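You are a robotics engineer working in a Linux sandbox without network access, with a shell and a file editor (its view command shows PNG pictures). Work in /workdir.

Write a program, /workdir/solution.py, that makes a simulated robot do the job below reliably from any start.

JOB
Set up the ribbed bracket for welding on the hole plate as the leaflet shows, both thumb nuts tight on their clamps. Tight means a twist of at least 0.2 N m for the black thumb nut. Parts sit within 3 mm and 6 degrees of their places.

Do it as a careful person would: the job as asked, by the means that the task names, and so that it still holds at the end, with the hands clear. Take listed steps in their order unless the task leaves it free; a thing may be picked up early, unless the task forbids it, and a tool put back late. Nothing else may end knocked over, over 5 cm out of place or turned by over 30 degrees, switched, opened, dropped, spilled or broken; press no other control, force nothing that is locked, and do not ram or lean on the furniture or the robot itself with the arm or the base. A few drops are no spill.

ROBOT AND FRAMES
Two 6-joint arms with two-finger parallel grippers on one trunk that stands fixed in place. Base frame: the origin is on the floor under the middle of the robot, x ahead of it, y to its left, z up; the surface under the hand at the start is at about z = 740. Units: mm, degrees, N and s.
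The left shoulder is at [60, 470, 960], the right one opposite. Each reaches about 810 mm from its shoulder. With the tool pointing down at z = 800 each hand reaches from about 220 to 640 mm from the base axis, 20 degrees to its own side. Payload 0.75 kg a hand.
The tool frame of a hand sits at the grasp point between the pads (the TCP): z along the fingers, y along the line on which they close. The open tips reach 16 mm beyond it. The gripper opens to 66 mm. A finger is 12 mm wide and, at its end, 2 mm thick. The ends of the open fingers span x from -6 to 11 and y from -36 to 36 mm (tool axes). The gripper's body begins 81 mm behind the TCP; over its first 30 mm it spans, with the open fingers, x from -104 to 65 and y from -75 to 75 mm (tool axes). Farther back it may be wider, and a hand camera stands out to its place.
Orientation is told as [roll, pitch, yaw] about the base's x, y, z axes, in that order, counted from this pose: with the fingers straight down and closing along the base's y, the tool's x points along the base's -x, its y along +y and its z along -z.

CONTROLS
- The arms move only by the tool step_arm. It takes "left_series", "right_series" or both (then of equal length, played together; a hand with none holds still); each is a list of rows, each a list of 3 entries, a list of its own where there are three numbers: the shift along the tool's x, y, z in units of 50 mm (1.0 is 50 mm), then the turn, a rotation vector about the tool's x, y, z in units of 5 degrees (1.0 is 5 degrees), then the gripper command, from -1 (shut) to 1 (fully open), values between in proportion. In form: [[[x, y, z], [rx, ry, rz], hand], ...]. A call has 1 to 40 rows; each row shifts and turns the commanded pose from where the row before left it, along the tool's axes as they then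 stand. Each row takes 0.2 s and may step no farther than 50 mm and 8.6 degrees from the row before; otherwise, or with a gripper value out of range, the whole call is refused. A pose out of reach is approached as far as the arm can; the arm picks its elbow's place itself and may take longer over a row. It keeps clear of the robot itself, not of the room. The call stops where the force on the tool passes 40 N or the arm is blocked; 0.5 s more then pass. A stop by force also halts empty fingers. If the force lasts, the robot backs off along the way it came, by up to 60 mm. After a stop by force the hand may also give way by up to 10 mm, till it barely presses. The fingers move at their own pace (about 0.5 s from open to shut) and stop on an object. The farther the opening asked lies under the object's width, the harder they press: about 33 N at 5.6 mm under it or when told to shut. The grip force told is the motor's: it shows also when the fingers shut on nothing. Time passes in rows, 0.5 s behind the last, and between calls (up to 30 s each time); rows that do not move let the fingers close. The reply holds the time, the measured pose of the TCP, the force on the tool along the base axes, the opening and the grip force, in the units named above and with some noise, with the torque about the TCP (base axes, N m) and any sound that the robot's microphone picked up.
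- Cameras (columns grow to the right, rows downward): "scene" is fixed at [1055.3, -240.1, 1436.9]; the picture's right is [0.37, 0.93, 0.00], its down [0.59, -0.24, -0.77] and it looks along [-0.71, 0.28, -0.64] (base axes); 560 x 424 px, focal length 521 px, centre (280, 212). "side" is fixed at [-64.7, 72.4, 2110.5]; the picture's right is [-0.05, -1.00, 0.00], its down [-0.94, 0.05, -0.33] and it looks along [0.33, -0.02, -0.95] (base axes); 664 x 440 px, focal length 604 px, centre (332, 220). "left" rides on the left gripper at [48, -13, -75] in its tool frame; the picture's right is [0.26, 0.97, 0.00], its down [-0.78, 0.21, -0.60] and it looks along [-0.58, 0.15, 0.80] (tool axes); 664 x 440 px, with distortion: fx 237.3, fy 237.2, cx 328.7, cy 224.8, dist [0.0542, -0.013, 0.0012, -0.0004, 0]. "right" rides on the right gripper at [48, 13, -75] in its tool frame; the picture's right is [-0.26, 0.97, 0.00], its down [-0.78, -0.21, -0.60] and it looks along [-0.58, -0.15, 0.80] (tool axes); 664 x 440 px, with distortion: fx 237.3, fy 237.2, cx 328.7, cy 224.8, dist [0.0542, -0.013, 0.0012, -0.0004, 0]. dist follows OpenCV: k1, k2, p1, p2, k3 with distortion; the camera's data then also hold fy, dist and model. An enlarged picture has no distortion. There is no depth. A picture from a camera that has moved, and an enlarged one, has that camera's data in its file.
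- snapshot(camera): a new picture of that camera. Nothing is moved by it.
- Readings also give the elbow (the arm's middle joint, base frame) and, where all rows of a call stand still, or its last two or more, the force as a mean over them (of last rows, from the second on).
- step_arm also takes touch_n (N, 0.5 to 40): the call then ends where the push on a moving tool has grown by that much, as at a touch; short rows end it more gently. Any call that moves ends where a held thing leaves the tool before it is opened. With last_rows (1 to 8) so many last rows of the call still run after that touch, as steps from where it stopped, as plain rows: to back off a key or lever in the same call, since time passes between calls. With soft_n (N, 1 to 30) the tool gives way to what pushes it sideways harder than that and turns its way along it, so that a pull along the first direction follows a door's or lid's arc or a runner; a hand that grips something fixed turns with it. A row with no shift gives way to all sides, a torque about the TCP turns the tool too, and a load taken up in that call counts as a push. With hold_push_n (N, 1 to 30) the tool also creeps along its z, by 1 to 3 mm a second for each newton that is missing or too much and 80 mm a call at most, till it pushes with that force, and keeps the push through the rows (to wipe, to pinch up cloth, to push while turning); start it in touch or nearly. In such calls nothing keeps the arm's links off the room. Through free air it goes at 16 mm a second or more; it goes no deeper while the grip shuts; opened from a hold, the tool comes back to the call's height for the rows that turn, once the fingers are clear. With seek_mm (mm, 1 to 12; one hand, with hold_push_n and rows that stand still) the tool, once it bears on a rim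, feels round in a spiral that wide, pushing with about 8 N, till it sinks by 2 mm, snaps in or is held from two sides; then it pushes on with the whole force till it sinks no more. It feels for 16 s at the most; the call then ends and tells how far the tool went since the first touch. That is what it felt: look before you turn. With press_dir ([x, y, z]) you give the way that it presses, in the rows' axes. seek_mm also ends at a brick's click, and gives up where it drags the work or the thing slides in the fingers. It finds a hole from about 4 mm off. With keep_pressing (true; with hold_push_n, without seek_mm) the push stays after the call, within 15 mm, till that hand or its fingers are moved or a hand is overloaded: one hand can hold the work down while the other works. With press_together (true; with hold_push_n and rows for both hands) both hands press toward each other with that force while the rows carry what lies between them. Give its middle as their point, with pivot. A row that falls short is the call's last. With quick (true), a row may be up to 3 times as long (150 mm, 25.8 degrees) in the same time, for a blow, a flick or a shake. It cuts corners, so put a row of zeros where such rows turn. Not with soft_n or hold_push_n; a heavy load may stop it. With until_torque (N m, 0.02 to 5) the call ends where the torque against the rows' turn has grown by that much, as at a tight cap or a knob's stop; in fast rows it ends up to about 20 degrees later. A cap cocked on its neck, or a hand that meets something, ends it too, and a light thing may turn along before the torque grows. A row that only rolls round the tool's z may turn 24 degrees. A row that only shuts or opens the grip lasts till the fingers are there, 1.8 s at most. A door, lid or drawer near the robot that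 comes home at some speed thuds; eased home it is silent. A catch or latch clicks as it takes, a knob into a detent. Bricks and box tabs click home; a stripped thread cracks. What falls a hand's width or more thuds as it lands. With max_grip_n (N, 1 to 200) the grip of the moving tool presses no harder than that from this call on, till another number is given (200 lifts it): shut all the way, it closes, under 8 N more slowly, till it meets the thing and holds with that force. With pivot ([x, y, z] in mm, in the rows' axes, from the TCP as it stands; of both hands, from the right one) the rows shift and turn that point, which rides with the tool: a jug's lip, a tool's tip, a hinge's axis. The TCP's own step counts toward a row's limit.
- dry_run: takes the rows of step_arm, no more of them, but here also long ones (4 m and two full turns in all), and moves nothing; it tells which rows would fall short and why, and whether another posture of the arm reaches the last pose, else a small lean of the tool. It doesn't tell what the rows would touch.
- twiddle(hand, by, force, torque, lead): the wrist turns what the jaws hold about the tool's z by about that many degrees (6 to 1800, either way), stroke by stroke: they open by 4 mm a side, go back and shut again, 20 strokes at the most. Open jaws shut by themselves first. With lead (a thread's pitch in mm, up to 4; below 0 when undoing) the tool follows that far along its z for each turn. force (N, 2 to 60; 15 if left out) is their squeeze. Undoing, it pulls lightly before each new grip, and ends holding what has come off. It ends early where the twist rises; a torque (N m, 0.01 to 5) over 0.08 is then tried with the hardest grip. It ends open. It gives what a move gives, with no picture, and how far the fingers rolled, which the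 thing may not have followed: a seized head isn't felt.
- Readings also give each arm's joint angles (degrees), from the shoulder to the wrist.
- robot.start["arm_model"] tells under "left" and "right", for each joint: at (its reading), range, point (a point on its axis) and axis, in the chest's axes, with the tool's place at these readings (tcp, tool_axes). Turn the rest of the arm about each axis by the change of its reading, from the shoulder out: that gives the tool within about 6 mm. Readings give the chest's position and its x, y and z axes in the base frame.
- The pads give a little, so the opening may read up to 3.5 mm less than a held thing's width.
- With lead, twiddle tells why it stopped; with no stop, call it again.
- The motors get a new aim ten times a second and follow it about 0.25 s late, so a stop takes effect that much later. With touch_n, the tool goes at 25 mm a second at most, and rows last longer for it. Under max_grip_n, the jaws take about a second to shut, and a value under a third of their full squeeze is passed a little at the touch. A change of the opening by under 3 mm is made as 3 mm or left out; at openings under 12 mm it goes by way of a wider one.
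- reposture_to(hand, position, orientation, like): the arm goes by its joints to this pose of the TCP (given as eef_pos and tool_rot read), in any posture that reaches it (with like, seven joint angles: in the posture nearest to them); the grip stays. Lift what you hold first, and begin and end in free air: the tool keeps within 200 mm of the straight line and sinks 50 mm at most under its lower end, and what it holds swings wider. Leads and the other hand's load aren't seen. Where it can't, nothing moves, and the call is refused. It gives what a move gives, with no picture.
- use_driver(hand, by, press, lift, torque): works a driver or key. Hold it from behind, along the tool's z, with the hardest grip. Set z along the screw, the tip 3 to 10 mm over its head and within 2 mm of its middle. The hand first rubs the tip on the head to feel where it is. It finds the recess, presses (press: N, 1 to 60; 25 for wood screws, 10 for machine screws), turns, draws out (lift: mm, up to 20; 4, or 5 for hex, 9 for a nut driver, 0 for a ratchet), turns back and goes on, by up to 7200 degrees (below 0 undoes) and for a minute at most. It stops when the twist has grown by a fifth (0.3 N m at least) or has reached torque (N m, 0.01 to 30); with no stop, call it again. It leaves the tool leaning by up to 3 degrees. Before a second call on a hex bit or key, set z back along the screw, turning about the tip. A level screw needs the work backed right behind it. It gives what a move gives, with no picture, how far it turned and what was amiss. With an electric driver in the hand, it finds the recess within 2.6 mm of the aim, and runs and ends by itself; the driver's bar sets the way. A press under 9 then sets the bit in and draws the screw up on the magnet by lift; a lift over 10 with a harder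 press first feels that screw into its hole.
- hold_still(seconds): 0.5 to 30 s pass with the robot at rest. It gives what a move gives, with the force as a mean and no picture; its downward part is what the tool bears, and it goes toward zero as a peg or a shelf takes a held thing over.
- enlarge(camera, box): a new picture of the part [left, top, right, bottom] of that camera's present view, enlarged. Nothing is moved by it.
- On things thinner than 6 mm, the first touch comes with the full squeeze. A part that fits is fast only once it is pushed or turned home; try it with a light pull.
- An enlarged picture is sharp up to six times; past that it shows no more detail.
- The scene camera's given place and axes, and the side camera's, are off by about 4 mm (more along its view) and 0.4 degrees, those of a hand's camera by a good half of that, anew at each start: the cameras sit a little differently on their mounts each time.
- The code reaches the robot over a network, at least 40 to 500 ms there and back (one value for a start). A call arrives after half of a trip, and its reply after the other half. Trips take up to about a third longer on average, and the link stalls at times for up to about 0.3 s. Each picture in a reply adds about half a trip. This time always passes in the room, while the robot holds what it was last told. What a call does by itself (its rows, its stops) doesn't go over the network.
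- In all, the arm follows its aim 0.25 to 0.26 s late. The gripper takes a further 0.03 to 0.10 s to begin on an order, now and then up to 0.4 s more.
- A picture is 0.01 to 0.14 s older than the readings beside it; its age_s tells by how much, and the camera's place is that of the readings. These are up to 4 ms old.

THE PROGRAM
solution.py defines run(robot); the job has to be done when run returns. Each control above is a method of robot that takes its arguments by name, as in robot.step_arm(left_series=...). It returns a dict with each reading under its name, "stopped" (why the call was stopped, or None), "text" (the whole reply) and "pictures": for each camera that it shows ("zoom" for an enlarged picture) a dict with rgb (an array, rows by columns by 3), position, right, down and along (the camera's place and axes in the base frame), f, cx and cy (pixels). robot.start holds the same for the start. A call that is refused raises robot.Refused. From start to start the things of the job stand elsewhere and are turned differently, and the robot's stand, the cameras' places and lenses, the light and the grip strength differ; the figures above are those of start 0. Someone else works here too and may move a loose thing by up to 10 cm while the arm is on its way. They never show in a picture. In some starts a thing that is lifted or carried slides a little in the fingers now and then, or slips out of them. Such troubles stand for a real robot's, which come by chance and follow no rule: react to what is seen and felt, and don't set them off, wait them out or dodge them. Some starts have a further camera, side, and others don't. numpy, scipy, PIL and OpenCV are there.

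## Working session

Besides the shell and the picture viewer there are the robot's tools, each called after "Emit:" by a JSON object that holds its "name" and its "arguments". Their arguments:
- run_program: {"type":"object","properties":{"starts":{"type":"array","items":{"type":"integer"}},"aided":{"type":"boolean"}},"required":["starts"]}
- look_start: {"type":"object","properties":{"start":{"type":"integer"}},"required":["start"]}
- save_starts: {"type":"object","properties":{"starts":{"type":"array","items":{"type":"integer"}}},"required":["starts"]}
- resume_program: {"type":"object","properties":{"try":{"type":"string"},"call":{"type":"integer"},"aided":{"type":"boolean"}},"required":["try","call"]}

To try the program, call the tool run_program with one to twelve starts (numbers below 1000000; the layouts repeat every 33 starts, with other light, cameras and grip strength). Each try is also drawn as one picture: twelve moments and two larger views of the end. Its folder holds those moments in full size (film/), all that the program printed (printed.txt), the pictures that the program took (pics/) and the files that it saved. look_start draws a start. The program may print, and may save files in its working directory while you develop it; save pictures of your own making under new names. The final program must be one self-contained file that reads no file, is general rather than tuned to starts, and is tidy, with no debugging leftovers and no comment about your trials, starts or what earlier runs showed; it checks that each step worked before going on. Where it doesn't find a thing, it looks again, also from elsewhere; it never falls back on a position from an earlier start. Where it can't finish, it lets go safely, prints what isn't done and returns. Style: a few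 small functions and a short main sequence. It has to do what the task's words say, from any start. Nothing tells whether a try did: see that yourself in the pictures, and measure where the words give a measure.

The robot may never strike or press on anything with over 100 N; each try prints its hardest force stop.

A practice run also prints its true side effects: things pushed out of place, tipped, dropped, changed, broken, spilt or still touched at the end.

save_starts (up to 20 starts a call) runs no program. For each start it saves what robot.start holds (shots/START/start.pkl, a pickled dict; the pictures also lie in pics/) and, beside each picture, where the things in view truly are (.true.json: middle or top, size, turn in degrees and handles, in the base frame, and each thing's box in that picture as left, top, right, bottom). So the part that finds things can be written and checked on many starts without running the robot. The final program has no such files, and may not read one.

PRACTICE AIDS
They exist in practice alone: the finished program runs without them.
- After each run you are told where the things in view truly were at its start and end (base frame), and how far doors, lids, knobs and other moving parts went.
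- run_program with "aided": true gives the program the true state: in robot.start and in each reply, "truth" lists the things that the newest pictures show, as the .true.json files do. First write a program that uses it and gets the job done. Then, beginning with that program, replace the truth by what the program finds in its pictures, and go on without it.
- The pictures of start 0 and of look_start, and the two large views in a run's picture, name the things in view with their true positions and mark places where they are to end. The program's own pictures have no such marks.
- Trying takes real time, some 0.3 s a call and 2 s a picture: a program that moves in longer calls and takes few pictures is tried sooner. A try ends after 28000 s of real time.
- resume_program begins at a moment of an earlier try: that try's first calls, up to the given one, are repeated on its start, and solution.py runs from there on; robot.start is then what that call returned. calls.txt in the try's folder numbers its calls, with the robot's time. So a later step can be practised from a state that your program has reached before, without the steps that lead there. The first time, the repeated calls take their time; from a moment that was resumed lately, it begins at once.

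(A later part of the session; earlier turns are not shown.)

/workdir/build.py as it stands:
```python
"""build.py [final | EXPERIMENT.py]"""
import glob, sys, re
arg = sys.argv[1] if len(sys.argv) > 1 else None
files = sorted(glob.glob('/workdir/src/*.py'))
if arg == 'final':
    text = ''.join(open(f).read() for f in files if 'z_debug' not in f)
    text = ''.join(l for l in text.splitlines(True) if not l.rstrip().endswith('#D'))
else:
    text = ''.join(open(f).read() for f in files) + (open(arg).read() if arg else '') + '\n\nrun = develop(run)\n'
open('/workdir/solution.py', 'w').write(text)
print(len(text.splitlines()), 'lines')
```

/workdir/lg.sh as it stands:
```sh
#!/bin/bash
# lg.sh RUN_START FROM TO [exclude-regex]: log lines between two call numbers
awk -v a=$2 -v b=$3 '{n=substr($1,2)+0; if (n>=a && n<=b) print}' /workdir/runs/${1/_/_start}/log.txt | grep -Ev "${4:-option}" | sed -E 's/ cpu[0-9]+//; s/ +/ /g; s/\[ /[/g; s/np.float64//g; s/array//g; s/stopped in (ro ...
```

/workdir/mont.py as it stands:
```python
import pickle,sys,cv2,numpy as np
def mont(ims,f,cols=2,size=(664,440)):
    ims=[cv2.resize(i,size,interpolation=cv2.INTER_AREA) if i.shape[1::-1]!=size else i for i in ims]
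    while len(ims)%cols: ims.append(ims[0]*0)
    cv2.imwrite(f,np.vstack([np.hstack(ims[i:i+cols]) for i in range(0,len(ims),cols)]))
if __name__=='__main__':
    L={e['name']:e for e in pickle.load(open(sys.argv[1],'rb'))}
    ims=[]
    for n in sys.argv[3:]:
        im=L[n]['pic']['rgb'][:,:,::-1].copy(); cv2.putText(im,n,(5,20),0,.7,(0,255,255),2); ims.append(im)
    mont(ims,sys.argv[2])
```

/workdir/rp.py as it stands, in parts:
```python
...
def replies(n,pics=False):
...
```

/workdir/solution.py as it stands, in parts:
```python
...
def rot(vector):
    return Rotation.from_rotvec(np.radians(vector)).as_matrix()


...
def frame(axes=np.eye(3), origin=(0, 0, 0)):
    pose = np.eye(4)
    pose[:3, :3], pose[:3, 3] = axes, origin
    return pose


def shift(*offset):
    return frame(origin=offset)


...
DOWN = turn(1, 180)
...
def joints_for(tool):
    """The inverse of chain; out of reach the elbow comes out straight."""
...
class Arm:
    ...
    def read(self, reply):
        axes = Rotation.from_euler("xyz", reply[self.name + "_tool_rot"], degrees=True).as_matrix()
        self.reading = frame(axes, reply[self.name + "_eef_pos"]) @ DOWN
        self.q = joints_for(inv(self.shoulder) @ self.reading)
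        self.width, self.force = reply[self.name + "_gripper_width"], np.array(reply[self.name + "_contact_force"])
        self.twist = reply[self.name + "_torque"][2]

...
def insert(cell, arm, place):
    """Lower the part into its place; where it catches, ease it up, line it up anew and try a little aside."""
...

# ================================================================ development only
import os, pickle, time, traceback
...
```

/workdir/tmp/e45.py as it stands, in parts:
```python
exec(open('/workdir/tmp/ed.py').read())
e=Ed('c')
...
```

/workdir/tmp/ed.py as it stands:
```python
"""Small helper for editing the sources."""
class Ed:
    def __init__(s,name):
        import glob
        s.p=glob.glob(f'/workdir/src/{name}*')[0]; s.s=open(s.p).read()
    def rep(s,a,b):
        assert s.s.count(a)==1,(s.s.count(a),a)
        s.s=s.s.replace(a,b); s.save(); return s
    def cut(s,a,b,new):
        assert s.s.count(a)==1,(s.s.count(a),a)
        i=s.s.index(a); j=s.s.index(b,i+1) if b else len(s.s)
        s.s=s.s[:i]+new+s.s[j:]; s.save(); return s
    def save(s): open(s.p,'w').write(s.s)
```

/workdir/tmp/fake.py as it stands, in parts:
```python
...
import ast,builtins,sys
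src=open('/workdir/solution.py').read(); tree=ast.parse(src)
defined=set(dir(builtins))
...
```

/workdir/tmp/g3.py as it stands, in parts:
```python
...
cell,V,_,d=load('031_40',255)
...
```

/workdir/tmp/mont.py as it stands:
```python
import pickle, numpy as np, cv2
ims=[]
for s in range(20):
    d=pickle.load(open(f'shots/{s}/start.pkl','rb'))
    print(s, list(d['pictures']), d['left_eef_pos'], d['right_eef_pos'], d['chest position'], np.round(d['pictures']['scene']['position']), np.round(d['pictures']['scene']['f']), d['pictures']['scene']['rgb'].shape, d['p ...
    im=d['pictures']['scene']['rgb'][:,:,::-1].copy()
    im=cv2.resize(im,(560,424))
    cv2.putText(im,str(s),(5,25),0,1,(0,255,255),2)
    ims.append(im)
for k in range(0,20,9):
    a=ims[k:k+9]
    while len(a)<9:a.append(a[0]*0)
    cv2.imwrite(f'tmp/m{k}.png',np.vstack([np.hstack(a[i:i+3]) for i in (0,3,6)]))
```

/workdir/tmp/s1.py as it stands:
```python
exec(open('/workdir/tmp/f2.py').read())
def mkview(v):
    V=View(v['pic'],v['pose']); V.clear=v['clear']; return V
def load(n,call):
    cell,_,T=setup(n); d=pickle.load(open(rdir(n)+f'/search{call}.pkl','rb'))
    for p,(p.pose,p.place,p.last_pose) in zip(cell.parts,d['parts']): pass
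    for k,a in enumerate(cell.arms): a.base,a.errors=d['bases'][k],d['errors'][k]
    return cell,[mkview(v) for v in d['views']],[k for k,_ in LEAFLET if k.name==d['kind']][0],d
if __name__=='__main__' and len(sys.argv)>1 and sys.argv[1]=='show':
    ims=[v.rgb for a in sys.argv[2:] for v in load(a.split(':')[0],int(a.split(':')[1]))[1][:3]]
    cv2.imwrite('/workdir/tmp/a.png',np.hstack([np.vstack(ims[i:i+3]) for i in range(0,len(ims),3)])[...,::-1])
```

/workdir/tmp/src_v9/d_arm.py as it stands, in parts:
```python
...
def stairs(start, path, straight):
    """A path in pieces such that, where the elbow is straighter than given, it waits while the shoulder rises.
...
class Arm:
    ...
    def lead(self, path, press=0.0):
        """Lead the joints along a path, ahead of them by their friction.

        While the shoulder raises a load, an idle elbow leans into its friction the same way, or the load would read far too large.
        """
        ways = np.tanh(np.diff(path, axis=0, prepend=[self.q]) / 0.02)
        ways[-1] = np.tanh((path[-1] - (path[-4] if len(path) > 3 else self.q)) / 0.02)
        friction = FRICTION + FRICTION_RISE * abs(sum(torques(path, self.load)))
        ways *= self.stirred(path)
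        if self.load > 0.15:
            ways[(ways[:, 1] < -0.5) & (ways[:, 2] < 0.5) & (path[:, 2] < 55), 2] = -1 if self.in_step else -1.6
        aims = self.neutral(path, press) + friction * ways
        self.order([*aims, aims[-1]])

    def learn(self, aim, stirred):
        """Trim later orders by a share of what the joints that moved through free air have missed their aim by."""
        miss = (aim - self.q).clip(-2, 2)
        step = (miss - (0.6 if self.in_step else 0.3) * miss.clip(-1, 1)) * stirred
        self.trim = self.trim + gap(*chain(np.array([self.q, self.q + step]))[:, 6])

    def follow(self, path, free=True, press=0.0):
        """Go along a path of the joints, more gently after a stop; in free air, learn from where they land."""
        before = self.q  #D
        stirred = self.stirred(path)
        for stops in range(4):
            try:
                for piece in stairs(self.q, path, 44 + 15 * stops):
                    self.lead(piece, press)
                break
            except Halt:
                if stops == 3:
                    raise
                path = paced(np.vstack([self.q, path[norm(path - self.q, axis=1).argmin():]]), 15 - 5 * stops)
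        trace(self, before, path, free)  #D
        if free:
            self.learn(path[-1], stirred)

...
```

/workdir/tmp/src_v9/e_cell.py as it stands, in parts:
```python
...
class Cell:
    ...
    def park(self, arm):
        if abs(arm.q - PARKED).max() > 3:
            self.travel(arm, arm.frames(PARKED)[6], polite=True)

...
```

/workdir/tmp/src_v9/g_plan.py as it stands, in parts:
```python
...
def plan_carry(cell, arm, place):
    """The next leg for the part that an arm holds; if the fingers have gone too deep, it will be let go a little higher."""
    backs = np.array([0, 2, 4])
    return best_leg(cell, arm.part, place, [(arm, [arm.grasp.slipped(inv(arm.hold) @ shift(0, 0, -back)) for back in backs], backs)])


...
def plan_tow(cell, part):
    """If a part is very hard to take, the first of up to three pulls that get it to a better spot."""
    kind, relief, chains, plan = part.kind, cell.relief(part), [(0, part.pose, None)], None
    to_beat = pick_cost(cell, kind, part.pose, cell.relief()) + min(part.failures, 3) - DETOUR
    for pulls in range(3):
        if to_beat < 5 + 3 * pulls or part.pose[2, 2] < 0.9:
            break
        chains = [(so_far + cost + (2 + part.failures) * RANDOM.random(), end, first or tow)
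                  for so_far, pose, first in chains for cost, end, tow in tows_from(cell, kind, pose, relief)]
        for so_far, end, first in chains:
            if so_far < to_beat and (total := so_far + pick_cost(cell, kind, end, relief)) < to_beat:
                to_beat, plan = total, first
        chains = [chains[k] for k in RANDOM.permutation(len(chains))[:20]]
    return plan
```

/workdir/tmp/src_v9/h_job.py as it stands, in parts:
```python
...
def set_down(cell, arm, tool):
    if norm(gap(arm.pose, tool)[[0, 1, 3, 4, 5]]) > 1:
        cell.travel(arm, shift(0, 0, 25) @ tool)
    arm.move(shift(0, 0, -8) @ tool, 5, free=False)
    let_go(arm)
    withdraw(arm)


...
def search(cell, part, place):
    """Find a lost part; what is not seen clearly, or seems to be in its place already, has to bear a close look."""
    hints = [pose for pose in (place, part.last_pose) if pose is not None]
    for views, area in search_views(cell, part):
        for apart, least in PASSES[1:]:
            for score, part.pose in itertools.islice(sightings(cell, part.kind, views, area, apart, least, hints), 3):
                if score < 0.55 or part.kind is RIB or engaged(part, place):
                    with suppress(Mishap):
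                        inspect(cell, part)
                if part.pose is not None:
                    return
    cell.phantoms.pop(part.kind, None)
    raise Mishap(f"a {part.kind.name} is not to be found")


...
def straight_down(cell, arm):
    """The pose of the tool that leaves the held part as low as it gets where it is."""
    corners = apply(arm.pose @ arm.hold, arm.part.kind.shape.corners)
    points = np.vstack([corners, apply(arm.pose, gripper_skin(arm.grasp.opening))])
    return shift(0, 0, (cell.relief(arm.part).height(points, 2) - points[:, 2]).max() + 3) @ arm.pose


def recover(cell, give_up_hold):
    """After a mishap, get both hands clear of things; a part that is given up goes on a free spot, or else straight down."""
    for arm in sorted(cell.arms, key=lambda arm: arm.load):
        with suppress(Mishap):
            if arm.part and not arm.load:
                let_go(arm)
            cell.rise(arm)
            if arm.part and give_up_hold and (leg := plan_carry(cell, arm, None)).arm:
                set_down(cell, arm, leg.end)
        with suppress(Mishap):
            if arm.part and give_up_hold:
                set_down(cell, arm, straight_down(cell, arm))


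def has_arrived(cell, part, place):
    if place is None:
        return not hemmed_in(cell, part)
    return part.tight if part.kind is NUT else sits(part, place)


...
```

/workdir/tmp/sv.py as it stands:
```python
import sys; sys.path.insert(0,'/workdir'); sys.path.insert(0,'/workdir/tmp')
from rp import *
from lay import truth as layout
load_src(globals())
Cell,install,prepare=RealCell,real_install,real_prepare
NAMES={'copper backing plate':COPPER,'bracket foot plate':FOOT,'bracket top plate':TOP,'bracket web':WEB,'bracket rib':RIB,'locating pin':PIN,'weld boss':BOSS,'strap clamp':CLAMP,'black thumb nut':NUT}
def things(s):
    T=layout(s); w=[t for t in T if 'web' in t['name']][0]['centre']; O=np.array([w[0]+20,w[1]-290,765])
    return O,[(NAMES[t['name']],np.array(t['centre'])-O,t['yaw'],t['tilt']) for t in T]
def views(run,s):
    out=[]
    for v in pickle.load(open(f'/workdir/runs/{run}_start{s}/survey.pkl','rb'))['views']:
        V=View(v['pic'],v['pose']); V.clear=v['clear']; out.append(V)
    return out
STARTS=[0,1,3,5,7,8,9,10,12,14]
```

```bash
cd /workdir; W=220 ./lg.sh 032_31 100 170 'option'; echo; echo =====34; W=220 ./lg.sh 032_34 70 100 'register'
```

```text
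[102 t225] register left #25 score 0.78 n504 [0.14 -0.11 0. -0.02 -0.05 -0.03]
[102 t225] confirm locating pin #26 score 0.80 n122 [-0.36 0.23 0.73 0.02 -0.17 0. ]
[102 t225] confirmed locating pin [0.48 0.76] <[55, 426, 1] y70.0 t0> <[0, -75, 1] y-96.0 t0>
[102 t225] CHECKPOINT locating pin call 102
[102 t225] plan locating pin 0.00 ('left', 'fit', ([0., 0., 40.]), 16, 0, 0)
[104 t230] close locating pin #27 score 0.86 n175 [-0.42 -0.16 -0.73 0.2 -0.07 0. ]
[104 t230] settle left 3 5.97 [-0.75 0.53 -23.88 0.14 0.04 -0.18]
[105 t232] settle left 2 0.33 [-0.46 -0.21 -0.36 -0.04 -0.05 -0.12]
[105 t232] settle left 3 15.59 [-0.46 -0.21 -23.38 -0.04 -0.05 -0.12]
[106 t234] settle left 2 0.20 [0.27 0.11 0.19 0. -0.05 0.15]
[107 t234] gripped left 14.80 16 [-0.07 -0.24 -0.6 -0.01 -0.05 -0.15]
[109 t236] held locating pin #28 score 0.89 n110 [0.13 -0.08 -0.01 0.46 -0.07 0.03]
[109 t236] held locating pin #29 score 0.89 n110 [0.13 -0.08 -0.01 0.47 -0.07 0.06]
[109 t236] leg locating pin 0.00 fit
[111 t242] register left #30 score 0.75 n482 [-0.29 0.12 -0.03 -0.14 -0.06 0.05]
[111 t242] held locating pin #31 score 0.77 n102 [0.19 -0.13 0.07 0.52 0.02 0.02]
[111 t242] held locating pin #32 score 0.78 n104 [0.22 -0.13 0.02 0.55 0.02 0.04]
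[111 t242] settle left 3 3.08 [0.46 0.89 -7.66 -0.21 -0.14 0. ]
[112 t244] settle left 2 0.72 [-0.46 0.88 -0.13 -0.1 -0.08 0.26]
[113 t244] register left #33 score 0.77 n454 [-0.03 0.37 -0.12 -0.02 -0.01 -0.04]
[113 t244] held locating pin #34 score 0.79 n96 [0.12 -0.14 0.18 0.58 -0.08 0.01]
[113 t244] held locating pin #35 score 0.79 n98 [0.09 -0.15 0.24 0.6 -0.09 0.01]
[113 t244] settle left 3 0.92 [-0.37 1.24 -0.36 -0.16 0. 0. ]
[114 t246] sink locating pin 0.00 22.36 22.87 0 [-0.28 -0.31 -0. 0.24 0.02 -0. ]
[115 t247] sink locating pin 0.00 14.87 15.56 0 [-0.14 -0.28 -0. 0.22 0.04 -0. ]
[116 t249] sink locating pin 0.00 7.56 8.14 0 [-0.3 -0.45 -0. 0.19 0.06 -0. ]
[117 t251] sink locating pin 0.00 0.14 0.63 0 [-0.07 -0.13 -0. 0.17 0.08 -0. ]
[122 t255] register left #36 score 0.79 n624 [-0.26 0.07 0.05 -0.01 0.01 -0.01]
[122 t255] confirm locating pin #37 score 0.87 n110 [-0.13 -0.05 0.67 0.09 -0.03 0. ]
[122 t255] confirmed locating pin [0.17 0.68] <[0, 75, 1] y69.0 t0> <[0, -75, 1] y-96.0 t0>
[122 t255] CHECKPOINT copper plate call 122
[122 t255] plan copper plate 3.16 ('right', 'fit', ([7., 0., 2.]), 56, 30, 30)
[125 t264] close copper plate #38 score 0.74 n450 [-0.43 0.6 -0.08 0.08 -1.8 0.09]
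[125 t264] settle right 3 8.16 [-0.6 0.57 -32.62 0.01 -1.91 0.07]
[126 t266] settle right 2 0.32 [0.49 -0.1 -0.37 0.05 -0.22 0.3 ]
[126 t266] settle right 3 8.47 [0.49 -0.1 -12.71 0.05 -0.22 0.3 ]
[127 t268] settle right 2 0.18 [0.11 -0.24 -0.15 -0.07 0.14 0.2 ]
[128 t269] gripped right 55.90 56 [0.99 0.54 0.24 -0.02 -0.32 -0.2 ]
[130 t271] held copper plate #39 score 0.80 n300 [-0.09 -0.29 0.03 -0.07 0.68 0.05]
[130 t271] held copper plate #40 score 0.80 n299 [-0.05 -0.3 0.02 -0.07 0.81 0.05]
[130 t271] leg copper plate 1.70 fit
[132 t275] register right #41 score 0.67 n638 [-0.1 -0.27 -0.13 -0.14 -0.12 -0.04]
[132 t275] held copper plate #42 score 0.77 n339 [-0.05 1.22 -3.44 -5.98 -0.3 -0.21]
[132 t275] held copper plate #43 score 0.83 n339 [-0.04 1.17 -3.59 -6.05 -0.19 -0.21]
[132 t275] settle right 3 5.89 [-0.73 -1.8 -5.6 6.04 0.82 0.02]
[134 t277] STOPPED step_arm row 3 40N
[135 t279] STOPPED step_arm row 4 40N
[136 t281] STOPPED step_arm row 6 40N
[139 t285] STOPPED step_arm row 2 40N
[139 t285] CAUGHT the right arm was row 2 40N
[139 t285] MISHAP the right arm was row 2 40N
[142 t288] leg copper plate 1.29 fit
[143 t289] STOPPED step_arm row 4 40N
[145 t292] STOPPED step_arm row 3 40N
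[147 t294] STOPPED step_arm row 2 40N
[149 t296] STOPPED step_arm row 2 40N
[149 t296] MISHAP the right arm was row 2 40N
[156 t306] plan copper plate 1.33 ('left', 'fit', ([0., 0., 2.]), 56, 2, 5)
[159 t315] close copper plate #44 score 0.47 n320 [5.47 -1.15 6.11 -8.26 2.69 -2.71]
[159 t315] close copper plate #45 score 0.20 n386 [22.03 5.07 -7.32 -2.52 2.57 0.46]
[159 t315] MISHAP the copper plate is not where it was seen <[29, 19, 16] y-90.0 t30>
[167 t329] plan copper plate inf None
[167 t329] MISHAP no hand can take the copper plate <[29, 19, 16] y-90.0 t30>

=====34
[79 t146] option web 0.43 [-19.12 290.79 9.86] [-0.01 -0. 1. ]
[79 t146] option rib 0.49 [58.95 224.49 6.07] [-0. -0.01 1. ]
[79 t146] option rib 0.46 [58.15 268.13 7.42] [-0.01 -0. 1. ]
[79 t146] option rib 0.44 [58.72 356.77 4.72] [-0. 0.01 1. ]
[79 t146] option rib 0.43 [58.4 312.25 5.89] [-0. 0.01 1. ]
[79 t146] option rib 0.46 [58.15 268.13 7.42] [-0.01 -0. 1. ]
[79 t146] option rib 0.44 [58.72 356.77 4.72] [-0. 0.01 1. ]
[79 t146] option rib 0.43 [58.4 312.25 5.89] [-0. 0.01 1. ]
[79 t146] option rib 0.44 [58.72 356.77 4.72] [-0. 0.01 1. ]
[79 t146] option rib 0.43 [58.4 312.25 5.89] [-0. 0.01 1. ]
[79 t146] option rib 0.43 [58.4 312.25 5.89] [-0. 0.01 1. ]
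[79 t146] option foot plate 0.66 [-18.24 -341.42 -13.45] [0.02 0. 1. ]
[79 t146] option foot plate 0.65 [-18.3 -341.39 -13.37] [-0.01 0.01 1. ]
[79 t146] option foot plate 0.65 [-18.33 -341.39 -13.27] [-0.01 0.01 1. ]
[79 t146] option foot plate 0.55 [-18.11 -341.44 -13.89] [-0.13 0. 0.99]
[79 t146] option foot plate 0.51 [72.66 290.39 -21.63] [0. -0. 1.]
[79 t146] option foot plate 0.41 [183.87 -314.08 -25.84] [-0.01 -0.02 1. ]
[79 t146] option foot plate 0.39 [183.64 -314.05 -25.21] [-0.01 0.02 1. ]
[79 t146] option foot plate 0.39 [-142.6 214.19 9.3 ] [0.1 0.01 0.99]
[79 t146] option top plate 0.72 [183.31 -314.1 -24.75] [0. -0.01 1. ]
[79 t146] option top plate 0.71 [183.4 -314.11 -24.96] [-0.01 -0.01 1. ]
[79 t146] option top plate 0.71 [183.28 -314.09 -24.68] [-0. -0. 1.]
[79 t146] option top plate 0.64 [183.92 -314.47 -26.02] [-0.04 0.01 1. ]
[79 t146] option top plate 0.42 [25.68 219.03 -21.9 ] [0.02 0.03 1. ]
[79 t146] option top plate 0.37 [238.28 214.17 -18.7 ] [-0.04 0.16 0.99]
[79 t146] option top plate 0.36 [26.17 362.62 -21.13] [0.04 0.05 1. ]
[79 t146] option top plate 0.32 [237.84 213.61 -17.52] [-0.03 0.09 1. ]
[79 t146] option copper plate 0.74 [-153.65 -346.15 -13.46] [0.02 -0. 1. ]
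[79 t146] option copper plate 0.72 [-153.75 -346.04 -14.08] [0.04 0.01 1. ]
[79 t146] option copper plate 0.71 [-153.82 -346.05 -14.37] [0.03 -0.01 1. ]
[79 t146] option copper plate 0.71 [-153.85 -346. -14.59] [0.05 -0.01 1. ]
[79 t146] option copper plate 0.21 [205.51 135.49 -19.57] [-0.12 -0.01 0.99]
[79 t146] option copper plate 0.20 [212.79 97.98 -20.61] [-0.18 -0.01 0.98]
[79 t146] option copper plate 0.19 [204.41 135.52 -17.17] [-0.07 0. 1. ]
[79 t146] option copper plate 0.17 [128.09 274.38 -15.78] [-0.17 0.01 0.99]
[79 t146] option strap clamp 0.74 [-182.21 -57.29 -13.73] [0.12 -0.23 0.96]
[79 t146] option strap clamp 0.74 [-181.93 -57.41 -14.6 ] [0.05 -0.18 0.98]
[79 t146] option strap clamp 0.74 [-181.96 -57.39 -14.38] [0.06 -0.19 0.98]
[79 t146] option strap clamp 0.74 [-182.26 -57.28 -13.65] [0.13 -0.23 0.96]
[79 t146] option strap clamp 0.71 [-216.24 309.66 -15.2 ] [-0.04 -0.19 0.98]
[79 t146] option strap clamp 0.71 [-216.27 309.88 -14.69] [-0.02 -0.19 0.98]
[79 t146] option strap clamp 0.71 [-216.27 309.89 -14.66] [-0.02 -0.19 0.98]
[79 t146] option strap clamp 0.70 [-216.23 309.81 -15.04] [-0.04 -0.2 0.98]
[79 t146] option strap clamp 0.72 [-216.42 309.63 -15.18] [-0.02 -0.19 0.98]
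[79 t146] option strap clamp 0.72 [-216.25 309.67 -15.16] [-0.04 -0.19 0.98]
[79 t146] option strap clamp 0.71 [-216.24 309.66 -15.2 ] [-0.04 -0.19 0.98]
[79 t146] option strap clamp 0.71 [-216.27 309.88 -14.69] [-0.02 -0.19 0.98]
[79 t146] option strap clamp 0.71 [-216.27 309.89 -14.66] [-0.02 -0.19 0.98]
[79 t146] option strap clamp 0.71 [-216.26 309.9 -14.63] [-0.02 -0.19 0.98]
[79 t146] option strap clamp 0.70 [-216.23 309.81 -15.04] [-0.04 -0.2 0.98]
[79 t146] option strap clamp 0.70 [-216.24 309.78 -15.08] [-0.04 -0.2 0.98]
[79 t146] option locating pin 0.67 [-229.08 155.51 2.56] [0. 0. 1.]
[79 t146] option locating pin 0.66 [-229.08 155.52 2.52] [0. -0. 1.]
[79 t146] option locating pin 0.66 [-229.07 155.53 2.55] [0. -0. 1.]
[79 t146] option locating pin 0.65 [-229.06 155.47 2.66] [0. 0. 1.]
[79 t146] option locating pin 0.56 [-67.06 196.92 0.79] [-0.01 -0.01 1. ]
[79 t146] option locating pin 0.53 [-67.17 196.9 0.87] [-0. -0. 1.]
[79 t146] option locating pin 0.14 [-57.06 203.82 -18.49] [0.85 0.53 0.01]
[79 t146] option locating pin 0.13 [-65.14 201.13 -16.47] [-0.22 -0.97 -0.04]
[79 t146] option locating pin 0.56 [-67.06 196.92 0.79] [-0.01 -0.01 1. ]
[79 t146] option locating pin 0.55 [-67.1 196.91 0.84] [-0.01 -0. 1. ]
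[79 t146] option locating pin 0.54 [-67.11 196.91 0.94] [-0.01 -0. 1. ]
[79 t146] option locating pin 0.53 [-67.17 196.9 0.87] [-0. -0. 1.]
[79 t146] option locating pin 0.14 [-57.72 203.38 -17.86] [0.85 0.53 0.01]
[79 t146] option locating pin 0.14 [-57.06 203.82 -18.49] [0.85 0.53 0.01]
[79 t146] option locating pin 0.13 [-65.14 201.13 -16.47] [-0.22 -0.97 -0.04]
[79 t146] option locating pin 0.13 [-65. 202.24 -14.87] [-0.22 -0.98 -0. ]
[79 t146] option thumb nut 0.72 [98.37 92.63 -15.04] [0. -0. 1.]
[79 t146] option thumb nut 0.72 [98.36 92.64 -15.02] [0. -0. 1.]
[79 t146] option thumb nut 0.72 [-177.89 91.72 -16.27] [0. -0. 1.]
[79 t146] option thumb nut 0.72 [98.4 92.63 -15.06] [0. -0. 1.]
[79 t146] option thumb nut 0.71 [-177.87 91.73 -16.21] [0. -0. 1.]
[79 t146] option thumb nut 0.71 [-177.84 91.75 -16.11] [-0. 0. 1.]
[79 t146] option thumb nut 0.44 [-177.89 91.7 -13.11] [-0. -0. -1.]
[79 t146] option thumb nut 0.36 [217.32 161.37 2.62] [0.81 -0.13 0.58]
[79 t146] option thumb nut 0.72 [-177.89 91.72 -16.27] [0. -0. 1.]
[79 t146] option thumb nut 0.72 [-177.89 91.69 -16.33] [0. 0. 1.]
[79 t146] option thumb nut 0.71 [-177.86 91.73 -16.22] [0. -0. 1.]
[79 t146] option thumb nut 0.71 [-177.87 91.73 -16.21] [0. -0. 1.]
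[79 t146] option thumb nut 0.71 [-177.85 91.72 -16.18] [-0. 0. 1.]
[79 t146] option thumb nut 0.71 [-177.84 91.75 -16.11] [-0. 0. 1.]
[79 t146] option thumb nut 0.44 [-177.89 91.69 -13.15] [-0. -0. -1.]
[79 t146] option thumb nut 0.44 [-177.89 91.7 -13.11] [-0. -0. -1.]
[79 t146] option weld boss 0.48 [8.45 400.46 -13.42] [-0. -0. 1.]
[79 t146] option weld boss 0.48 [8.4 400.37 -13.35] [-0. -0. 1.]
[79 t146] option weld boss 0.47 [8.41 400.41 -13.73] [0. -0. 1.]
[79 t146] option weld boss 0.42 [-69.48 357.37 -13.62] [-1. 0.06 -0.02]
[79 t146] option weld boss 0.42 [-69.48 357.38 -13.64] [-1. 0.06 -0.02]
[79 t146] option weld boss 0.41 [-69.73 357.44 -13.39] [-1. 0.06 0.03]
[79 t146] option weld boss 0.38 [-69.9 357.62 -13.25] [-1. 0.06 0.06]
[79 t146] option weld boss 0.37 [8.44 400.25 -12.42] [0. 0. -1.]
[79 t146] option weld boss 0.48 [8.45 400.45 -13.61] [-0. -0. 1.]
[79 t146] option weld boss 0.48 [8.39 400.42 -13.19] [0. -0. 1.]
[79 t146] option weld boss 0.42 [-69.46 357.39 -13.61] [-1. 0.06 -0.02]
[79 t146] option weld boss 0.41 [-69.74 357.47 -13.45] [-1. 0.08 0.03]
[79 t146] option weld boss 0.41 [-69.6 357.57 -13.42] [-1. 0.06 0.01]
[79 t146] option weld boss 0.37 [8.52 400. -12.61] [0.01 -0. -1. ]
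[79 t146] option weld boss 0.37 [8.41 400.29 -12.2 ] [-0. 0. -1.]
[79 t146] option weld boss 0.19 [-254.68 103.93 -14.94] [-0.26 0.97 -0.01]
[79 t146] option weld boss 0.42 [-69.47 357.38 -13.61] [-1. 0.06 -0.02]
[79 t146] option weld boss 0.42 [-69.46 357.39 -13.61] [-1. 0.06 -0.02]
[79 t146] option weld boss 0.42 [-69.63 357.44 -13.45] [-1. 0.07 0.02]
[79 t146] option weld boss 0.42 [-69.61 357.44 -13.4 ] [-1. 0.06 0.01]
[79 t146] option weld boss 0.41 [-69.74 357.47 -13.45] [-1. 0.08 0.03]
[79 t146] option weld boss 0.41 [-69.6 357.57 -13.42] [-1. 0.06 0.01]
[79 t146] option weld boss 0.22 [171.46 222.99 -16.74] [-0.16 0.98 -0.11]
[79 t146] option weld boss 0.21 [-71.64 358.12 -18.27] [0.14 -0.67 0.73]
[79 t146] found [('locating pin', [-229.0, 156.0, 3.0]), ('locating pin', [-67.0, 197.0, 1.0]), ('copper plate', [-154.0, -346.0, -13.0]), ('foot plate', [-18.0, -341.0, -13.0]), ('strap clamp', [-182.0, -57.0, -14.0]), 
[79 t146] plan thumb nut 18.92 ('right', 'set down', ([0., 0., 14.]), 27.4, 41, 40)
[81 t181] close thumb nut #16 score 0.04 n176 [6.38 1.79 10.71 -0.05 0.1 0. ]
[81 t181] close thumb nut #17 score 0.08 n180 [33.8 4.68 0.28 0.03 0.28 0. ]
[81 t181] MISHAP the thumb nut is not where it was seen <[151, 101, -17] y-168.0 t0> <[-178, 91, -17] y-129.0 t0>
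[95 t201] option thumb nut 0.69 [151.37 100.66 -16.37] [0. -0. 1.]
[95 t201] option thumb nut 0.68 [151.35 100.66 -16.35] [0. -0. 1.]
[95 t201] option thumb nut 0.68 [151.35 100.67 -16.37] [0. -0. 1.]
[95 t201] option thumb nut 0.35 [155.24 101.86 -10.42] [-0.73 -0.28 0.63]
[95 t201] option thumb nut 0.27 [214.51 88.11 -9.05] [0.72 -0.18 0.67]
[95 t201] option thumb nut 0.26 [214.56 88.22 -9.11] [0.72 -0.18 0.67]
[95 t201] option thumb nut 0.26 [208.15 94.82 -1.03] [0.75 -0.1 0.65]
[95 t201] option thumb nut 0.26 [214.29 86.58 -8.93] [0.72 -0.17 0.67]
[95 t201] plan thumb nut inf None
[95 t201] MISHAP no hand can take the thumb nut <[151, 101, -17] y-168.0 t0> <[-178, 91, -17] y-129.0 t0>
```

```bash
cd /workdir; W=220 ./lg.sh 032_44 76 140 'option'; cat ov.py; cat rp.py
```

```text
[80 t176] found [('locating pin', [-173.0, 86.0, 1.0]), ('locating pin', [-182.0, -18.0, 2.0]), ('copper plate', [-124.0, -343.0, -15.0]), ('foot plate', [-21.0, -312.0, -14.0]), ('strap clamp', [126.0, -103.0, -15.0]), 
[80 t176] tow strap clamp right [122.53 -100.1 -6.25] [-0. -30. 0.] 50
[82 t212] close strap clamp #16 score 0.56 n257 [-0.55 1.11 -0.06 -0.82 -0.17 -0.99]
[82 t212] telltale strap clamp 0.59 0.14 0.04 0.11
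[83 t215] settle right 3 15.40 [-1.71 3.26 -38.4 -0.86 -0.15 -0.62]
[84 t217] settle right 2 0.25 [0.11 0.26 -0.23 -0.2 -0.11 -0.04]
[85 t219] probe [0.48 0.07 -1.71 0.31 -0.04 -0.06]
[86 t222] towed [-7.15 -18.74 0.12 0.27 0.05 1.22]
[87 t224] towed [-1.84 -25.78 -0.42 0.04 0.01 1.29]
[88 t225] towed [-1.75 -27.14 -0.44 0.16 0.16 1.7 ]
[100 t246] plan thumb nut 17.04 ('left', 'set down', ([0., 0., 16.]), 27.4, 45, 45)
[103 t261] close thumb nut #17 score 0.69 n173 [-0.43 0.5 0.48 0.06 0.12 0. ]
[103 t261] telltale thumb nut 0.38 0.20
[103 t261] settle left 3 8.64 [0.58 2.97 -34.53 -0.01 0.1 0.4 ]
[104 t264] settle left 2 0.58 [-0.81 0.1 -0.67 -0.03 0.22 -0.12]
[104 t264] settle left 3 7.32 [-0.81 0.1 -10.94 -0.03 0.22 -0.12]
[105 t266] settle left 2 0.71 [-0.23 0.91 -1.01 0.32 0.27 0.2 ]
[106 t268] gripped left 26.70 27.40 [0.63 -0.51 0.81 -0.26 -0.29 -0.23]
[109 t271] held thumb nut #18 score 0.57 n151 [0.07 0.05 -0.09 -0.31 -0.46 0.02]
[109 t271] held thumb nut #19 score 0.57 n151 [0.05 0.06 -0.08 -0.32 -0.45 0.03]
[109 t271] held thumb nut #20 score 0.58 n154 [2.64 -0.44 -1.15 -0.57 -1.27 0.42]
[109 t271] leg thumb nut 7.97 set down
[111 t276] STOPPED step_arm stopped in row 1 (left hand): the held thing left the tool; the commanded pose is now the measured one
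[111 t276] MISHAP the thumb nut slipped out of the fingers <[127, 75, -17] y77.0 t180> <[101, -168, -17] y79.0 t0>
[126 t299] CHECKPOINT locating pin call 126
[126 t299] plan locating pin 1.41 ('right', 'fit', ([0., 0., 40.]), 16, 20, 20)
[129 t314] close locating pin #21 score 0.78 n178 [0.88 0.32 -1.8 -0.07 -0.1 -0. ]
[129 t314] settle right 3 5.83 [0.88 -2.6 -23.32 -0.12 -0.32 -0.26]
[130 t317] settle right 2 1.16 [1.66 -0.06 -0.07 -0.13 -0.27 -0.52]
[131 t318] settle right 1 0.55 [-0.15 0.73 1.04 0.25 0.1 0.01]
[131 t318] settle right 3 14.49 [-0.15 0.73 -21.74 0.25 0.1 0.01]
[132 t320] settle right 2 1.01 [0.19 1.4 0.53 0.32 0.05 0.1 ]
[133 t321] settle right 1 0.65 [0.89 -0.29 0.51 -0.06 -0.14 0.17]
[134 t322] gripped right 14.80 16 [0.18 1.6 -0.07 0.43 -0.08 -0.04]
[136 t325] held locating pin #22 score 0.77 n111 [-0.11 0.07 1.4 -0.25 -0.6 0. ]
[136 t325] held locating pin #23 score 0.79 n111 [-0.31 0.09 1.58 -0.24 -0.72 -0.01]
[136 t325] leg locating pin 1.17 fit
[137 t328] STOPPED step_arm stopped in row 5 (right hand): the held thing left the tool; the commanded pose is now the measured one
[137 t328] MISHAP the locating pin slipped out of the fingers <[-173, 86, 1] y-61.0 t0> <[-278, -20, -111] y-71.0 t150>
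[138 t329] SOUND heard: thud, thud
"""ov.py RUN n n n ... -> tmp/a.png"""
import sys,cv2,glob
from mont import mont
d=glob.glob('/workdir/runs/'+sys.argv[1].replace('_','_start'))[0]
ns=[]
for a in sys.argv[2:]:
    ns+=list(range(int(a.split('-')[0]),int(a.split('-')[1])+1)) if '-' in a else [int(a)]
ims=[cv2.imread(f'{d}/ov/{n:03d}.jpg') for n in ns]
mont([i for i in ims if i is not None],'/workdir/tmp/a.png',1 if len(ims)==1 else 2 if len(ims)<=4 else 3)
"""Helpers to read a try's records."""
import pickle,glob,cv2,numpy as np,sys
np.set_printoptions(precision=2,suppress=True,linewidth=220)
def rdir(n): return '/workdir/runs/'+n.replace('_','_start')
def replies(n,pics=False):
    out=[]
    with open(rdir(n)+'/replies.pkl','rb') as f:
        while True:
            try: name,args,r=pickle.load(f)
            except Exception: break
            if pics:
                for p in r['pictures'].values(): p['rgb']=cv2.imdecode(p['rgb'],1)
            out.append((name,args,r))
    return out
def load_src(g,extra=()):
    for f in sorted(glob.glob('/workdir/src/*.py'))+list(extra): exec(compile(open(f).read(),f,'exec'),g)
```

```bash
cd /workdir; export OMP_NUM_THREADS=1; cat > tmp/c1.py <<'E'
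import sys; sys.path.insert(0,'/workdir')
from rp import *
G=globals(); exec(open('/workdir/solution.py').read().split('# ================================================================ development')[0])
n,a,b=sys.argv[1],int(sys.argv[2]),int(sys.argv[3]); arm=sys.argv[4]; side=1 if arm=='left' else -1
R=replies(n); sh=shift(60,470*side,960)
def pose(r): return frame(Rotation.from_euler('xyz',r[arm+'_tool_rot'],degrees=True).as_matrix(),r[arm+'_eef_pos'])@DOWN
for i in range(a,b+1):
    name,args,r=R[i]; q=joints_for(inv(sh)@pose(r))
    rows=args.get(arm+'_series')
    extra=''
    if rows:
        P=pose(R[i-1][2]); q0=joints_for(inv(sh)@P); ds=[]
        for s,t,g in rows:
            P=P@frame(rot(np.array(t)*5),np.array(s)*50); ds.append(joints_for(inv(sh)@P)-q0)
        extra=f'{len(rows)} rows\n'+'\n'.join('       '+str(d.round(2)) for d in ds[:8])
    print(i,name,'q',q.round(2),'F',r[arm+'_contact_force'],'T',r[arm+'_torque'],(r.get('stopped') or '')[:17],extra)
E
python3 tmp/c1.py 032_31 129 150 right
```

```text
129 step_arm q [ 26.66 -59.19 116.57  58.67  31.85  61.24] F [3.8, 3.8, -13.1] T [-0.1, -0.18, -0.24]  7 rows
       [ 0.15 -2.39  0.58 -0.55  0.33  0.92]
       [ 0.14 -3.47  0.65 -2.15  0.75  2.77]
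       [ 0.14 -5.07  0.69 -4.49  1.43  5.5 ]
       [ 0.14 -6.64  0.56 -6.76  2.18  8.17]
       [ 0.13 -7.68  0.06 -8.23  2.72  9.9 ]
       [ 0.13 -8.19  0.01 -8.95  3.   10.75]
       [ 0.13 -8.19  0.01 -8.95  3.   10.75]Traceback (most recent call last):
  File "/workdir/tmp/c1.py", line 8, in <module>
    name,args,r=R[i]; q=joints_for(inv(sh)@pose(r))
                                           ~~~~^^^
  File "/workdir/tmp/c1.py", line 6, in pose
    def pose(r): return frame(Rotation.from_euler('xyz',r[arm+'_tool_rot'],degrees=True).as_matrix(),r[arm+'_eef_pos'])@DOWN
                                                        ~^^^^^^^^^^^^^^^^^
KeyError: 'right_tool_rot'
```

```bash
cd /workdir; export OMP_NUM_THREADS=1; sed -i 's/^R=replies(n);/R=replies(n)\nfor i in range(1,len(R)):\n    if "left_eef_pos" not in R[i][2]: R[i]=(R[i][0],R[i][1],R[i-1][2])\npass;/' tmp/c1.py; python3 tmp/c1.py 032_31 130 156 right | cut -c1-200
```

```text
130 enlarge q [ 26.66 -59.19 116.57  58.67  31.85  61.24] F [3.8, 3.8, -13.1] T [-0.1, -0.18, -0.24]  
131 step_arm q [ 48.23 -23.59  41.16  25.04  50.41 126.73] F [-14.3, -15.9, -0.8] T [-0.02, 0.15, 0.01]  16 rows
       [ 0.01 -0.7   0.06 -0.52  0.28  0.51]
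       [ 0.73  1.85 -1.93 -1.13  0.67  1.94]
       [ 1.89  3.96 -5.91 -2.48  1.49  4.97]
       [  3.53   5.87 -11.65  -5.76   3.34  10.92]
       [  5.14   7.33 -17.37  -9.32   5.52  17.24]
       [  7.02  10.75 -23.83 -11.53   6.85  22.18]
       [  8.84  13.5  -30.17 -14.27   8.55  27.71]
       [ 10.61  15.45 -36.55 -17.55  10.92  33.96]
132 enlarge q [ 48.23 -23.59  41.16  25.04  50.41 126.73] F [-14.3, -15.9, -0.8] T [-0.02, 0.15, 0.01]  
133 step_arm q [ 47.85 -23.46  40.88  27.2   49.96 124.58] F [17.3, 20.8, -15.6] T [0.0, -0.3, -0.1]  2 rows
       [-0.68 -2.74 -0.46  2.5   0.01 -2.25]
       [-0.68 -2.74 -0.46  2.5   0.01 -2.25]
134 step_arm q [ 47.84 -23.49  41.78  27.13  49.81 124.56] F [-9.6, -9.6, -1.3] T [0.1, 0.04, -0.05] stopped in row 3  3 rows
       [ 0.13 -0.    1.63 -0.   -0.93  0.08]
       [ 0.13 -0.    2.6  -0.02 -1.8   0.09]
       [ 0.13 -0.    2.6  -0.02 -1.8   0.09]
135 step_arm q [ 46.81 -23.52  41.54  35.08  49.19 117.17] F [-1.2, -0.5, 0.6] T [0.03, -0.03, -0.07] stopped in row 4  4 rows
       [-0.24 -2.66 -0.83  1.6  -0.44 -0.92]
       [-0.88 -3.4  -0.87  6.16 -0.55 -5.09]
       [-1.2  -3.68 -0.88  8.62 -0.56 -7.38]
       [-1.2  -3.68 -0.88  8.62 -0.56 -7.38]
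136 step_arm q [ 46.93 -23.59  42.97  35.05  48.34 117.03] F [3.0, 2.4, -2.1] T [0.08, 0.04, -0.07] stopped in row 6  6 rows
       [ 0.17 -2.05 -0.8  -0.08 -0.04  0.37]
       [ 0.25 -2.42 -0.82 -0.61  0.02  0.93]
       [ 0.35 -2.97 -0.84 -1.41  0.1   1.77]
       [ 0.42 -3.33 -0.85 -1.95  0.15  2.33]
       [-0.17 -3.66 -0.87  0.68  0.01 -0.02]
       [-0.17 -3.66 -0.87  0.68  0.01 -0.02]
137 step_arm q [ 46.95 -23.63  42.17  34.8   48.63 117.81] F [-2.6, -2.0, -10.0] T [0.17, -0.1, -0.19]  3 rows
       [-0.05 -1.29 -0.78  0.12  0.03  0.19]
       [-0.1  -1.42 -1.39  0.01  0.22  0.4 ]
       [-0.1  -1.42 -1.39  0.01  0.22  0.4 ]
138 step_arm q [ 46.8  -23.74  41.81  35.07  48.87 118.03] F [17.2, 17.5, -18.5] T [-0.23, -0.07, 0.1]  6 rows
       [-0.07 -0.82  0.81 -0.47 -0.24  0.53]
       [ 0.29 -1.19 -0.1  -1.02  0.03  1.13]
       [ 0.36 -1.56 -0.13 -1.59  0.1   1.73]
       [ 0.21 -1.84 -0.15 -1.52  0.1   1.79]
       [-0.19 -2.12 -0.18  0.66 -0.13 -0.24]
       [-0.19 -2.12 -0.18  0.66 -0.13 -0.24]
139 step_arm q [ 46.86 -23.73  42.28  34.83  48.65 117.87] F [-13.1, -14.2, -1.1] T [0.17, -0.1, -0.19] stopped in row 2  5 rows
       [ 0.12 -0.03  1.89  0.01 -0.87 -0.01]
       [ 0.12  1.07  4.01 -0.11 -2.51  0.01]
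       [ 0.11  1.05  5.99 -0.15 -4.1   0.02]
       [ 0.11  1.04  6.98 -0.17 -4.89  0.02]
       [ 0.11  1.04  6.98 -0.17 -4.89  0.02]
140 step_arm q [ 46.87 -23.73  42.25  34.79  48.63 117.83] F [-14.6, -14.9, -0.7] T [0.14, -0.1, -0.19]  
141 step_arm q [ 46.84 -23.72  42.24  34.91  48.58 117.89] F [-4.0, -4.9, -5.0] T [-0.19, 0.1, 0.16]  2 rows
       [ 0.01 -0.69 -0.26  0.27 -0.22 -0.03]
       [ 0.01 -0.69 -0.26  0.27 -0.22 -0.03]
142 reposture_to q [ 46.86 -23.69  42.13  34.83  48.6  117.92] F [4.6, 3.8, -4.5] T [-0.31, 0.07, 0.18]  
143 step_arm q [ 46.73 -24.4   46.76  34.83  45.87 117.88] F [-12.7, -13.8, 0.2] T [0.13, -0.17, -0.2] stopped in row 4  5 rows
       [-0.01  0.03 -0.12  0.04 -0.03  0.09]
       [-0.16 -2.37  2.99 -0.19 -1.99  0.26]
       [-0.22 -3.81  5.87 -0.41 -3.72  0.52]
       [-0.22 -3.57  5.94 -0.24 -3.97  0.29]
       [-0.22 -3.57  5.94 -0.24 -3.97  0.29]
144 step_arm q [ 46.76 -24.42  44.27  34.77  46.75 118.4 ] F [1.2, 1.0, -12.1] T [0.16, -0.12, -0.22]  3 rows
       [ 0.05 -1.99 -1.22  0.27  0.17  0.06]
       [ 0.1  -2.26 -2.1   0.26  0.58  0.11]
       [ 0.1  -2.26 -2.1   0.26  0.58  0.11]
145 step_arm q [ 46.8  -24.47  44.65  34.25  47.02 118.57] F [-3.7, -2.8, -0.8] T [0.16, -0.08, -0.2] stopped in row 3  3 rows
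       [-0.04 -1.15  0.82 -0.21  0.18  0.1 ]
       [-0.06 -1.36  0.81  0.04  0.18 -0.05]
       [-0.06 -1.36  0.81  0.04  0.18 -0.05]
146 step_arm q [ 46.81 -24.65  44.34  34.9   47.4  117.94] F [19.7, 20.7, -18.0] T [-0.29, 0.02, 0.14]  4 rows
       [-0.01 -2.47 -0.81  0.93  0.18 -0.62]
       [-0.02 -3.41 -0.85  0.63  0.41 -0.39]
       [-0.04 -3.55 -0.85  0.94  0.42 -0.63]
       [-0.04 -3.55 -0.85  0.94  0.42 -0.63]
147 step_arm q [ 46.78 -24.63  45.18  34.77  47.15 118.21] F [-12.0, -12.1, -2.2] T [0.14, -0.08, -0.17] stopped in row 2  5 rows
       [-0.02  0.    1.42 -0.24 -0.72  0.08]
       [-0.01  1.17  2.58 -0.14 -1.66  0.06]
       [-0.02  1.17  3.69 -0.16 -2.57  0.06]
       [-0.02  1.18  4.25 -0.16 -3.02  0.06]
       [-0.02  1.18  4.25 -0.16 -3.02  0.06]
148 step_arm q [ 46.78 -24.83  44.04  35.09  47.35 117.67] F [12.0, 13.1, -17.1] T [-0.02, -0.27, -0.1]  5 rows
       [ 0.01 -2.12 -0.8   0.29 -0.51 -0.17]
       [ 0.01 -2.8  -0.82  0.25 -0.52 -0.21]
       [ 0.   -3.31 -0.84  0.26 -0.17 -0.16]
       [-0.   -3.4  -0.84  0.3  -0.17 -0.27]
       [-0.   -3.4  -0.84  0.3  -0.17 -0.27]
149 step_arm q [ 46.81 -24.86  45.12  34.79  46.78 117.62] F [-13.3, -13.5, -1.5] T [0.13, -0.1, -0.16] stopped in row 2  4 rows
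       [-0.01 -0.01  1.57 -0.14 -0.84  0.13]
       [-0.01  1.16  3.02 -0.04 -2.    0.05]
       [-0.01 -0.    3.69 -0.17 -2.55  0.13]
       [-0.01 -0.    3.69 -0.17 -2.55  0.13]
150 step_arm q [ 46.81 -24.84  45.05  34.76  46.82 117.65] F [-12.9, -12.4, -2.3] T [0.14, -0.11, -0.21]  
151 step_arm q [ 46.77 -24.85  43.96  34.88  47.21 117.92] F [5.0, 6.6, -10.9] T [-0.18, -0.09, 0.06]  2 rows
       [ 0.01 -1.96 -0.91  0.1   0.13  0.26]
       [ 0.01 -1.96 -0.91  0.1   0.13  0.26]
152 reposture_to q [ 46.79 -24.88  44.77  34.74  46.86 117.47] F [10.5, 12.3, -5.7] T [-0.3, 0.07, 0.19]  
153 step_arm q [ 46.79 -21.78  43.85  38.91  42.6  113.63] F [-5.8, -7.4, 16.2] T [-0.13, 0.38, 0.29]  13 rows
       [-0.03  1.43  0.13  0.27 -0.41 -0.53]
       [-0.03  1.72  0.23  0.46 -0.72 -0.82]
       [-0.04  2.18  0.32  0.75 -1.17 -1.24]
       [-0.04  2.64  0.39  1.03 -1.6  -1.66]
       [-0.05  3.12  0.44  1.32 -2.03 -2.08]
       [-0.05  3.61  0.4   1.61 -2.45 -2.5 ]
       [-0.05  4.11  0.15  1.9  -2.86 -2.91]
       [-0.05  4.61 -0.11  2.19 -3.26 -3.33]
154 step_arm q [ 46.79 -21.8   43.87  39.05  42.56 113.52] F [3.9, 4.8, -1.3] T [-0.05, 0.07, 0.12]  1 rows
       [-0.04 -2.34 -0.58  0.85  0.21  0.38]
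155 step_arm q [ 46.79 -21.84  43.96  39.06  42.49 113.42] F [5.2, 4.6, -1.0] T [-0.15, 0.12, 0.18]  1 rows
       [0. 0. 0. 0. 0. 0.]
156 step_arm q [ 46.78 -25.71  42.76  35.87  46.65 117.85] F [2.5, 3.3, -7.8] T [0.23, -0.07, -0.14]  7 rows
       [ 0.   -1.4  -0.09 -0.23  0.34  0.22]
       [ 0.   -2.13 -0.33 -0.74  0.97  0.93]
       [ 0.   -3.18 -0.54 -1.5   1.97  2.01]
       [ 0.01 -4.16 -0.86 -2.25  3.01  3.09]
       [ 0.01 -4.79 -1.13 -2.75  3.74  3.81]
       [ 0.01 -5.09 -1.29 -2.99  4.12  4.17]
       [ 0.01 -5.09 -1.29 -2.99  4.12  4.17]
```

```bash
cd /workdir; export OMP_NUM_THREADS=1; cat > tmp/e1.py <<'E'
exec(open('/workdir/tmp/ed.py').read())
d=Ed('d')
d.rep('''                for piece in stairs(self.q, path, 44 + 15 * stops):
                    self.lead(piece, press)
''','''                self.climb(stairs(self.q, path, 44 + 15 * stops), press)
''')
d.rep('''    def learn(self, aim, stirred):''','''    def climb(self, pieces, press):
        """Go along the pieces of a path; a shoulder that has fallen short in one of them does not strain on in the next."""
        asked = self.q[1]
        for piece in pieces:
            owed, asked = (piece[:, 1] > asked - 0.01) & (piece[:, 1] < self.q[1]), piece[-1, 1]
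            piece[owed, 1] = self.q[1]
            self.lead(piece, press)

    def learn(self, aim, stirred):''')
d.rep("-1 if self.in_step else -1.6","-1.2 if self.in_step else -2.5")
h=Ed('h')
h.cut('''            if arm.part and give_up_hold and (leg :=''','''def has_arrived''','''            if arm.part and give_up_hold:
                leg = plan_carry(cell, arm, None)
                set_down(cell, arm, leg.end if leg.arm else straight_down(cell, arm))


''')
h.rep('''        with suppress(Mishap):
            cell.park(arm)''','''        with suppress(Mishap):
            if arm.part:
                set_down(cell, arm, straight_down(cell, arm))
            cell.park(arm)''')
g=Ed('g')
g.rep("part.pose[2, 2] < 0.9:","part.pose[2, 2] < 0.8:")
E
python3 tmp/e1.py; python3 build.py; cat tmp/p1.py | head -50; cat tmp/g3.py
```

```text
2347 lines
exec(open('/workdir/tmp/sv.py').read())
import time
def note(*a): pass
def truecell(s):
    O,T=things(s)
    class R: start=pickle.load(open(f'/workdir/shots/{s}/start.pkl','rb'))
    cell=Cell(R)
    for a in cell.arms: a.base=shift(*-O)
    free=list(cell.parts)
    for k,c,yaw,tilt in T:
        p=[p for p in free if p.kind is k][0]; free.remove(p)
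        R_=turn(2,yaw)@turn(1,tilt)
        if k.shape.radius>70 and tilt>1 and R_[1,0]*(c[1]+310)<0: R_=turn(2,yaw)@turn(1,-tilt)
        mid=(k.shape.corners.min(0)+k.shape.corners.max(0))/2
        p.pose=shift(*c)@R_@shift(*-mid)
    return cell
if __name__=='__main__':
  for s in map(int,sys.argv[1:]):
    cell=truecell(s); out=[]
    for kind,places in LEAFLET:
        for place in places:
            part=min((p for p in cell.parts if p.kind is kind and p.place is None),key=lambda p:p.middle[1])
            t=time.process_time(); leg,tool=plan_pick(cell,part,place,cell.arms); t=time.process_time()-t
            out.append(f"{kind.name.split()[-1 if 'plate' not in kind.name else 0]} {leg.cost:.1f}"+(f" {leg.arm.name[0]} {angle(tool[:3,2],-UP):.0f}>{angle(leg.end[:3,2],-UP):.0f}"+('' if leg.then=='fit' else ' '+leg.then.upper()) if np.isfinite(leg.cost) else '')+(f' {t:.0f}s' if t>2 else ''))
            part.pose=part.place=place
    print(s,things(s)[0][:2],' | '.join(out))
"""g3.py KINDWORD REST N: ideal execution of the plans from random spots."""
exec(open('/workdir/tmp/s1.py').read())
import time
cell,V,_,d=load('031_40',255)
word,rests,N=sys.argv[1],[int(c) for c in sys.argv[2]],int(sys.argv[3])
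kind,places=[(k,p) for k,p in LEAFLET if word in k.name][0]
done=True
for k,pl in LEAFLET:
    if k is kind: done=False
    for p,x in zip([p for p in cell.parts if p.kind is k],pl):
        if done: p.pose=p.place=x
        else: p.place=None
part=[p for p in cell.parts if p.kind is kind][0]
rng=np.random.default_rng(0); part.failures=1
for r in rests:
  for i in range(N):
    part.pose=None; relief=cell.relief()
    while True:
        pose=shift(rng.uniform(-170,150),rng.uniform(-200,200),TABLE)@turn(2,rng.uniform(0,360))@kind.rests[r]
        if (relief.height(apply(pose,kind.shape.corners),-1)<=TABLE).all(): break
    part.pose=pose; place=places[rng.integers(len(places))]; out=[]; t=time.time()
    for step in range(7):
        leg,tool=plan_pick(cell,part,place,cell.arms)
        if not leg.arm: out.append('NONE'); break
        out.append(f"{leg.arm.name[0]} {leg.cost:.1f} {leg.then} w{leg.grasp.width} {angle(tool[:3,2],-UP):.0f}/{angle(leg.end[:3,2],-UP):.0f} {(leg.end@inv(leg.grasp.pose))[2,:3].round().astype(int)}")
        if leg.then=='fit': break
        part.pose=shift(0,0,-3)@leg.end@inv(leg.grasp.pose)
    print(r,pose[:2,3].round(),f'{time.time()-t:.0f}s',' | '.join(out),flush=True)
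```

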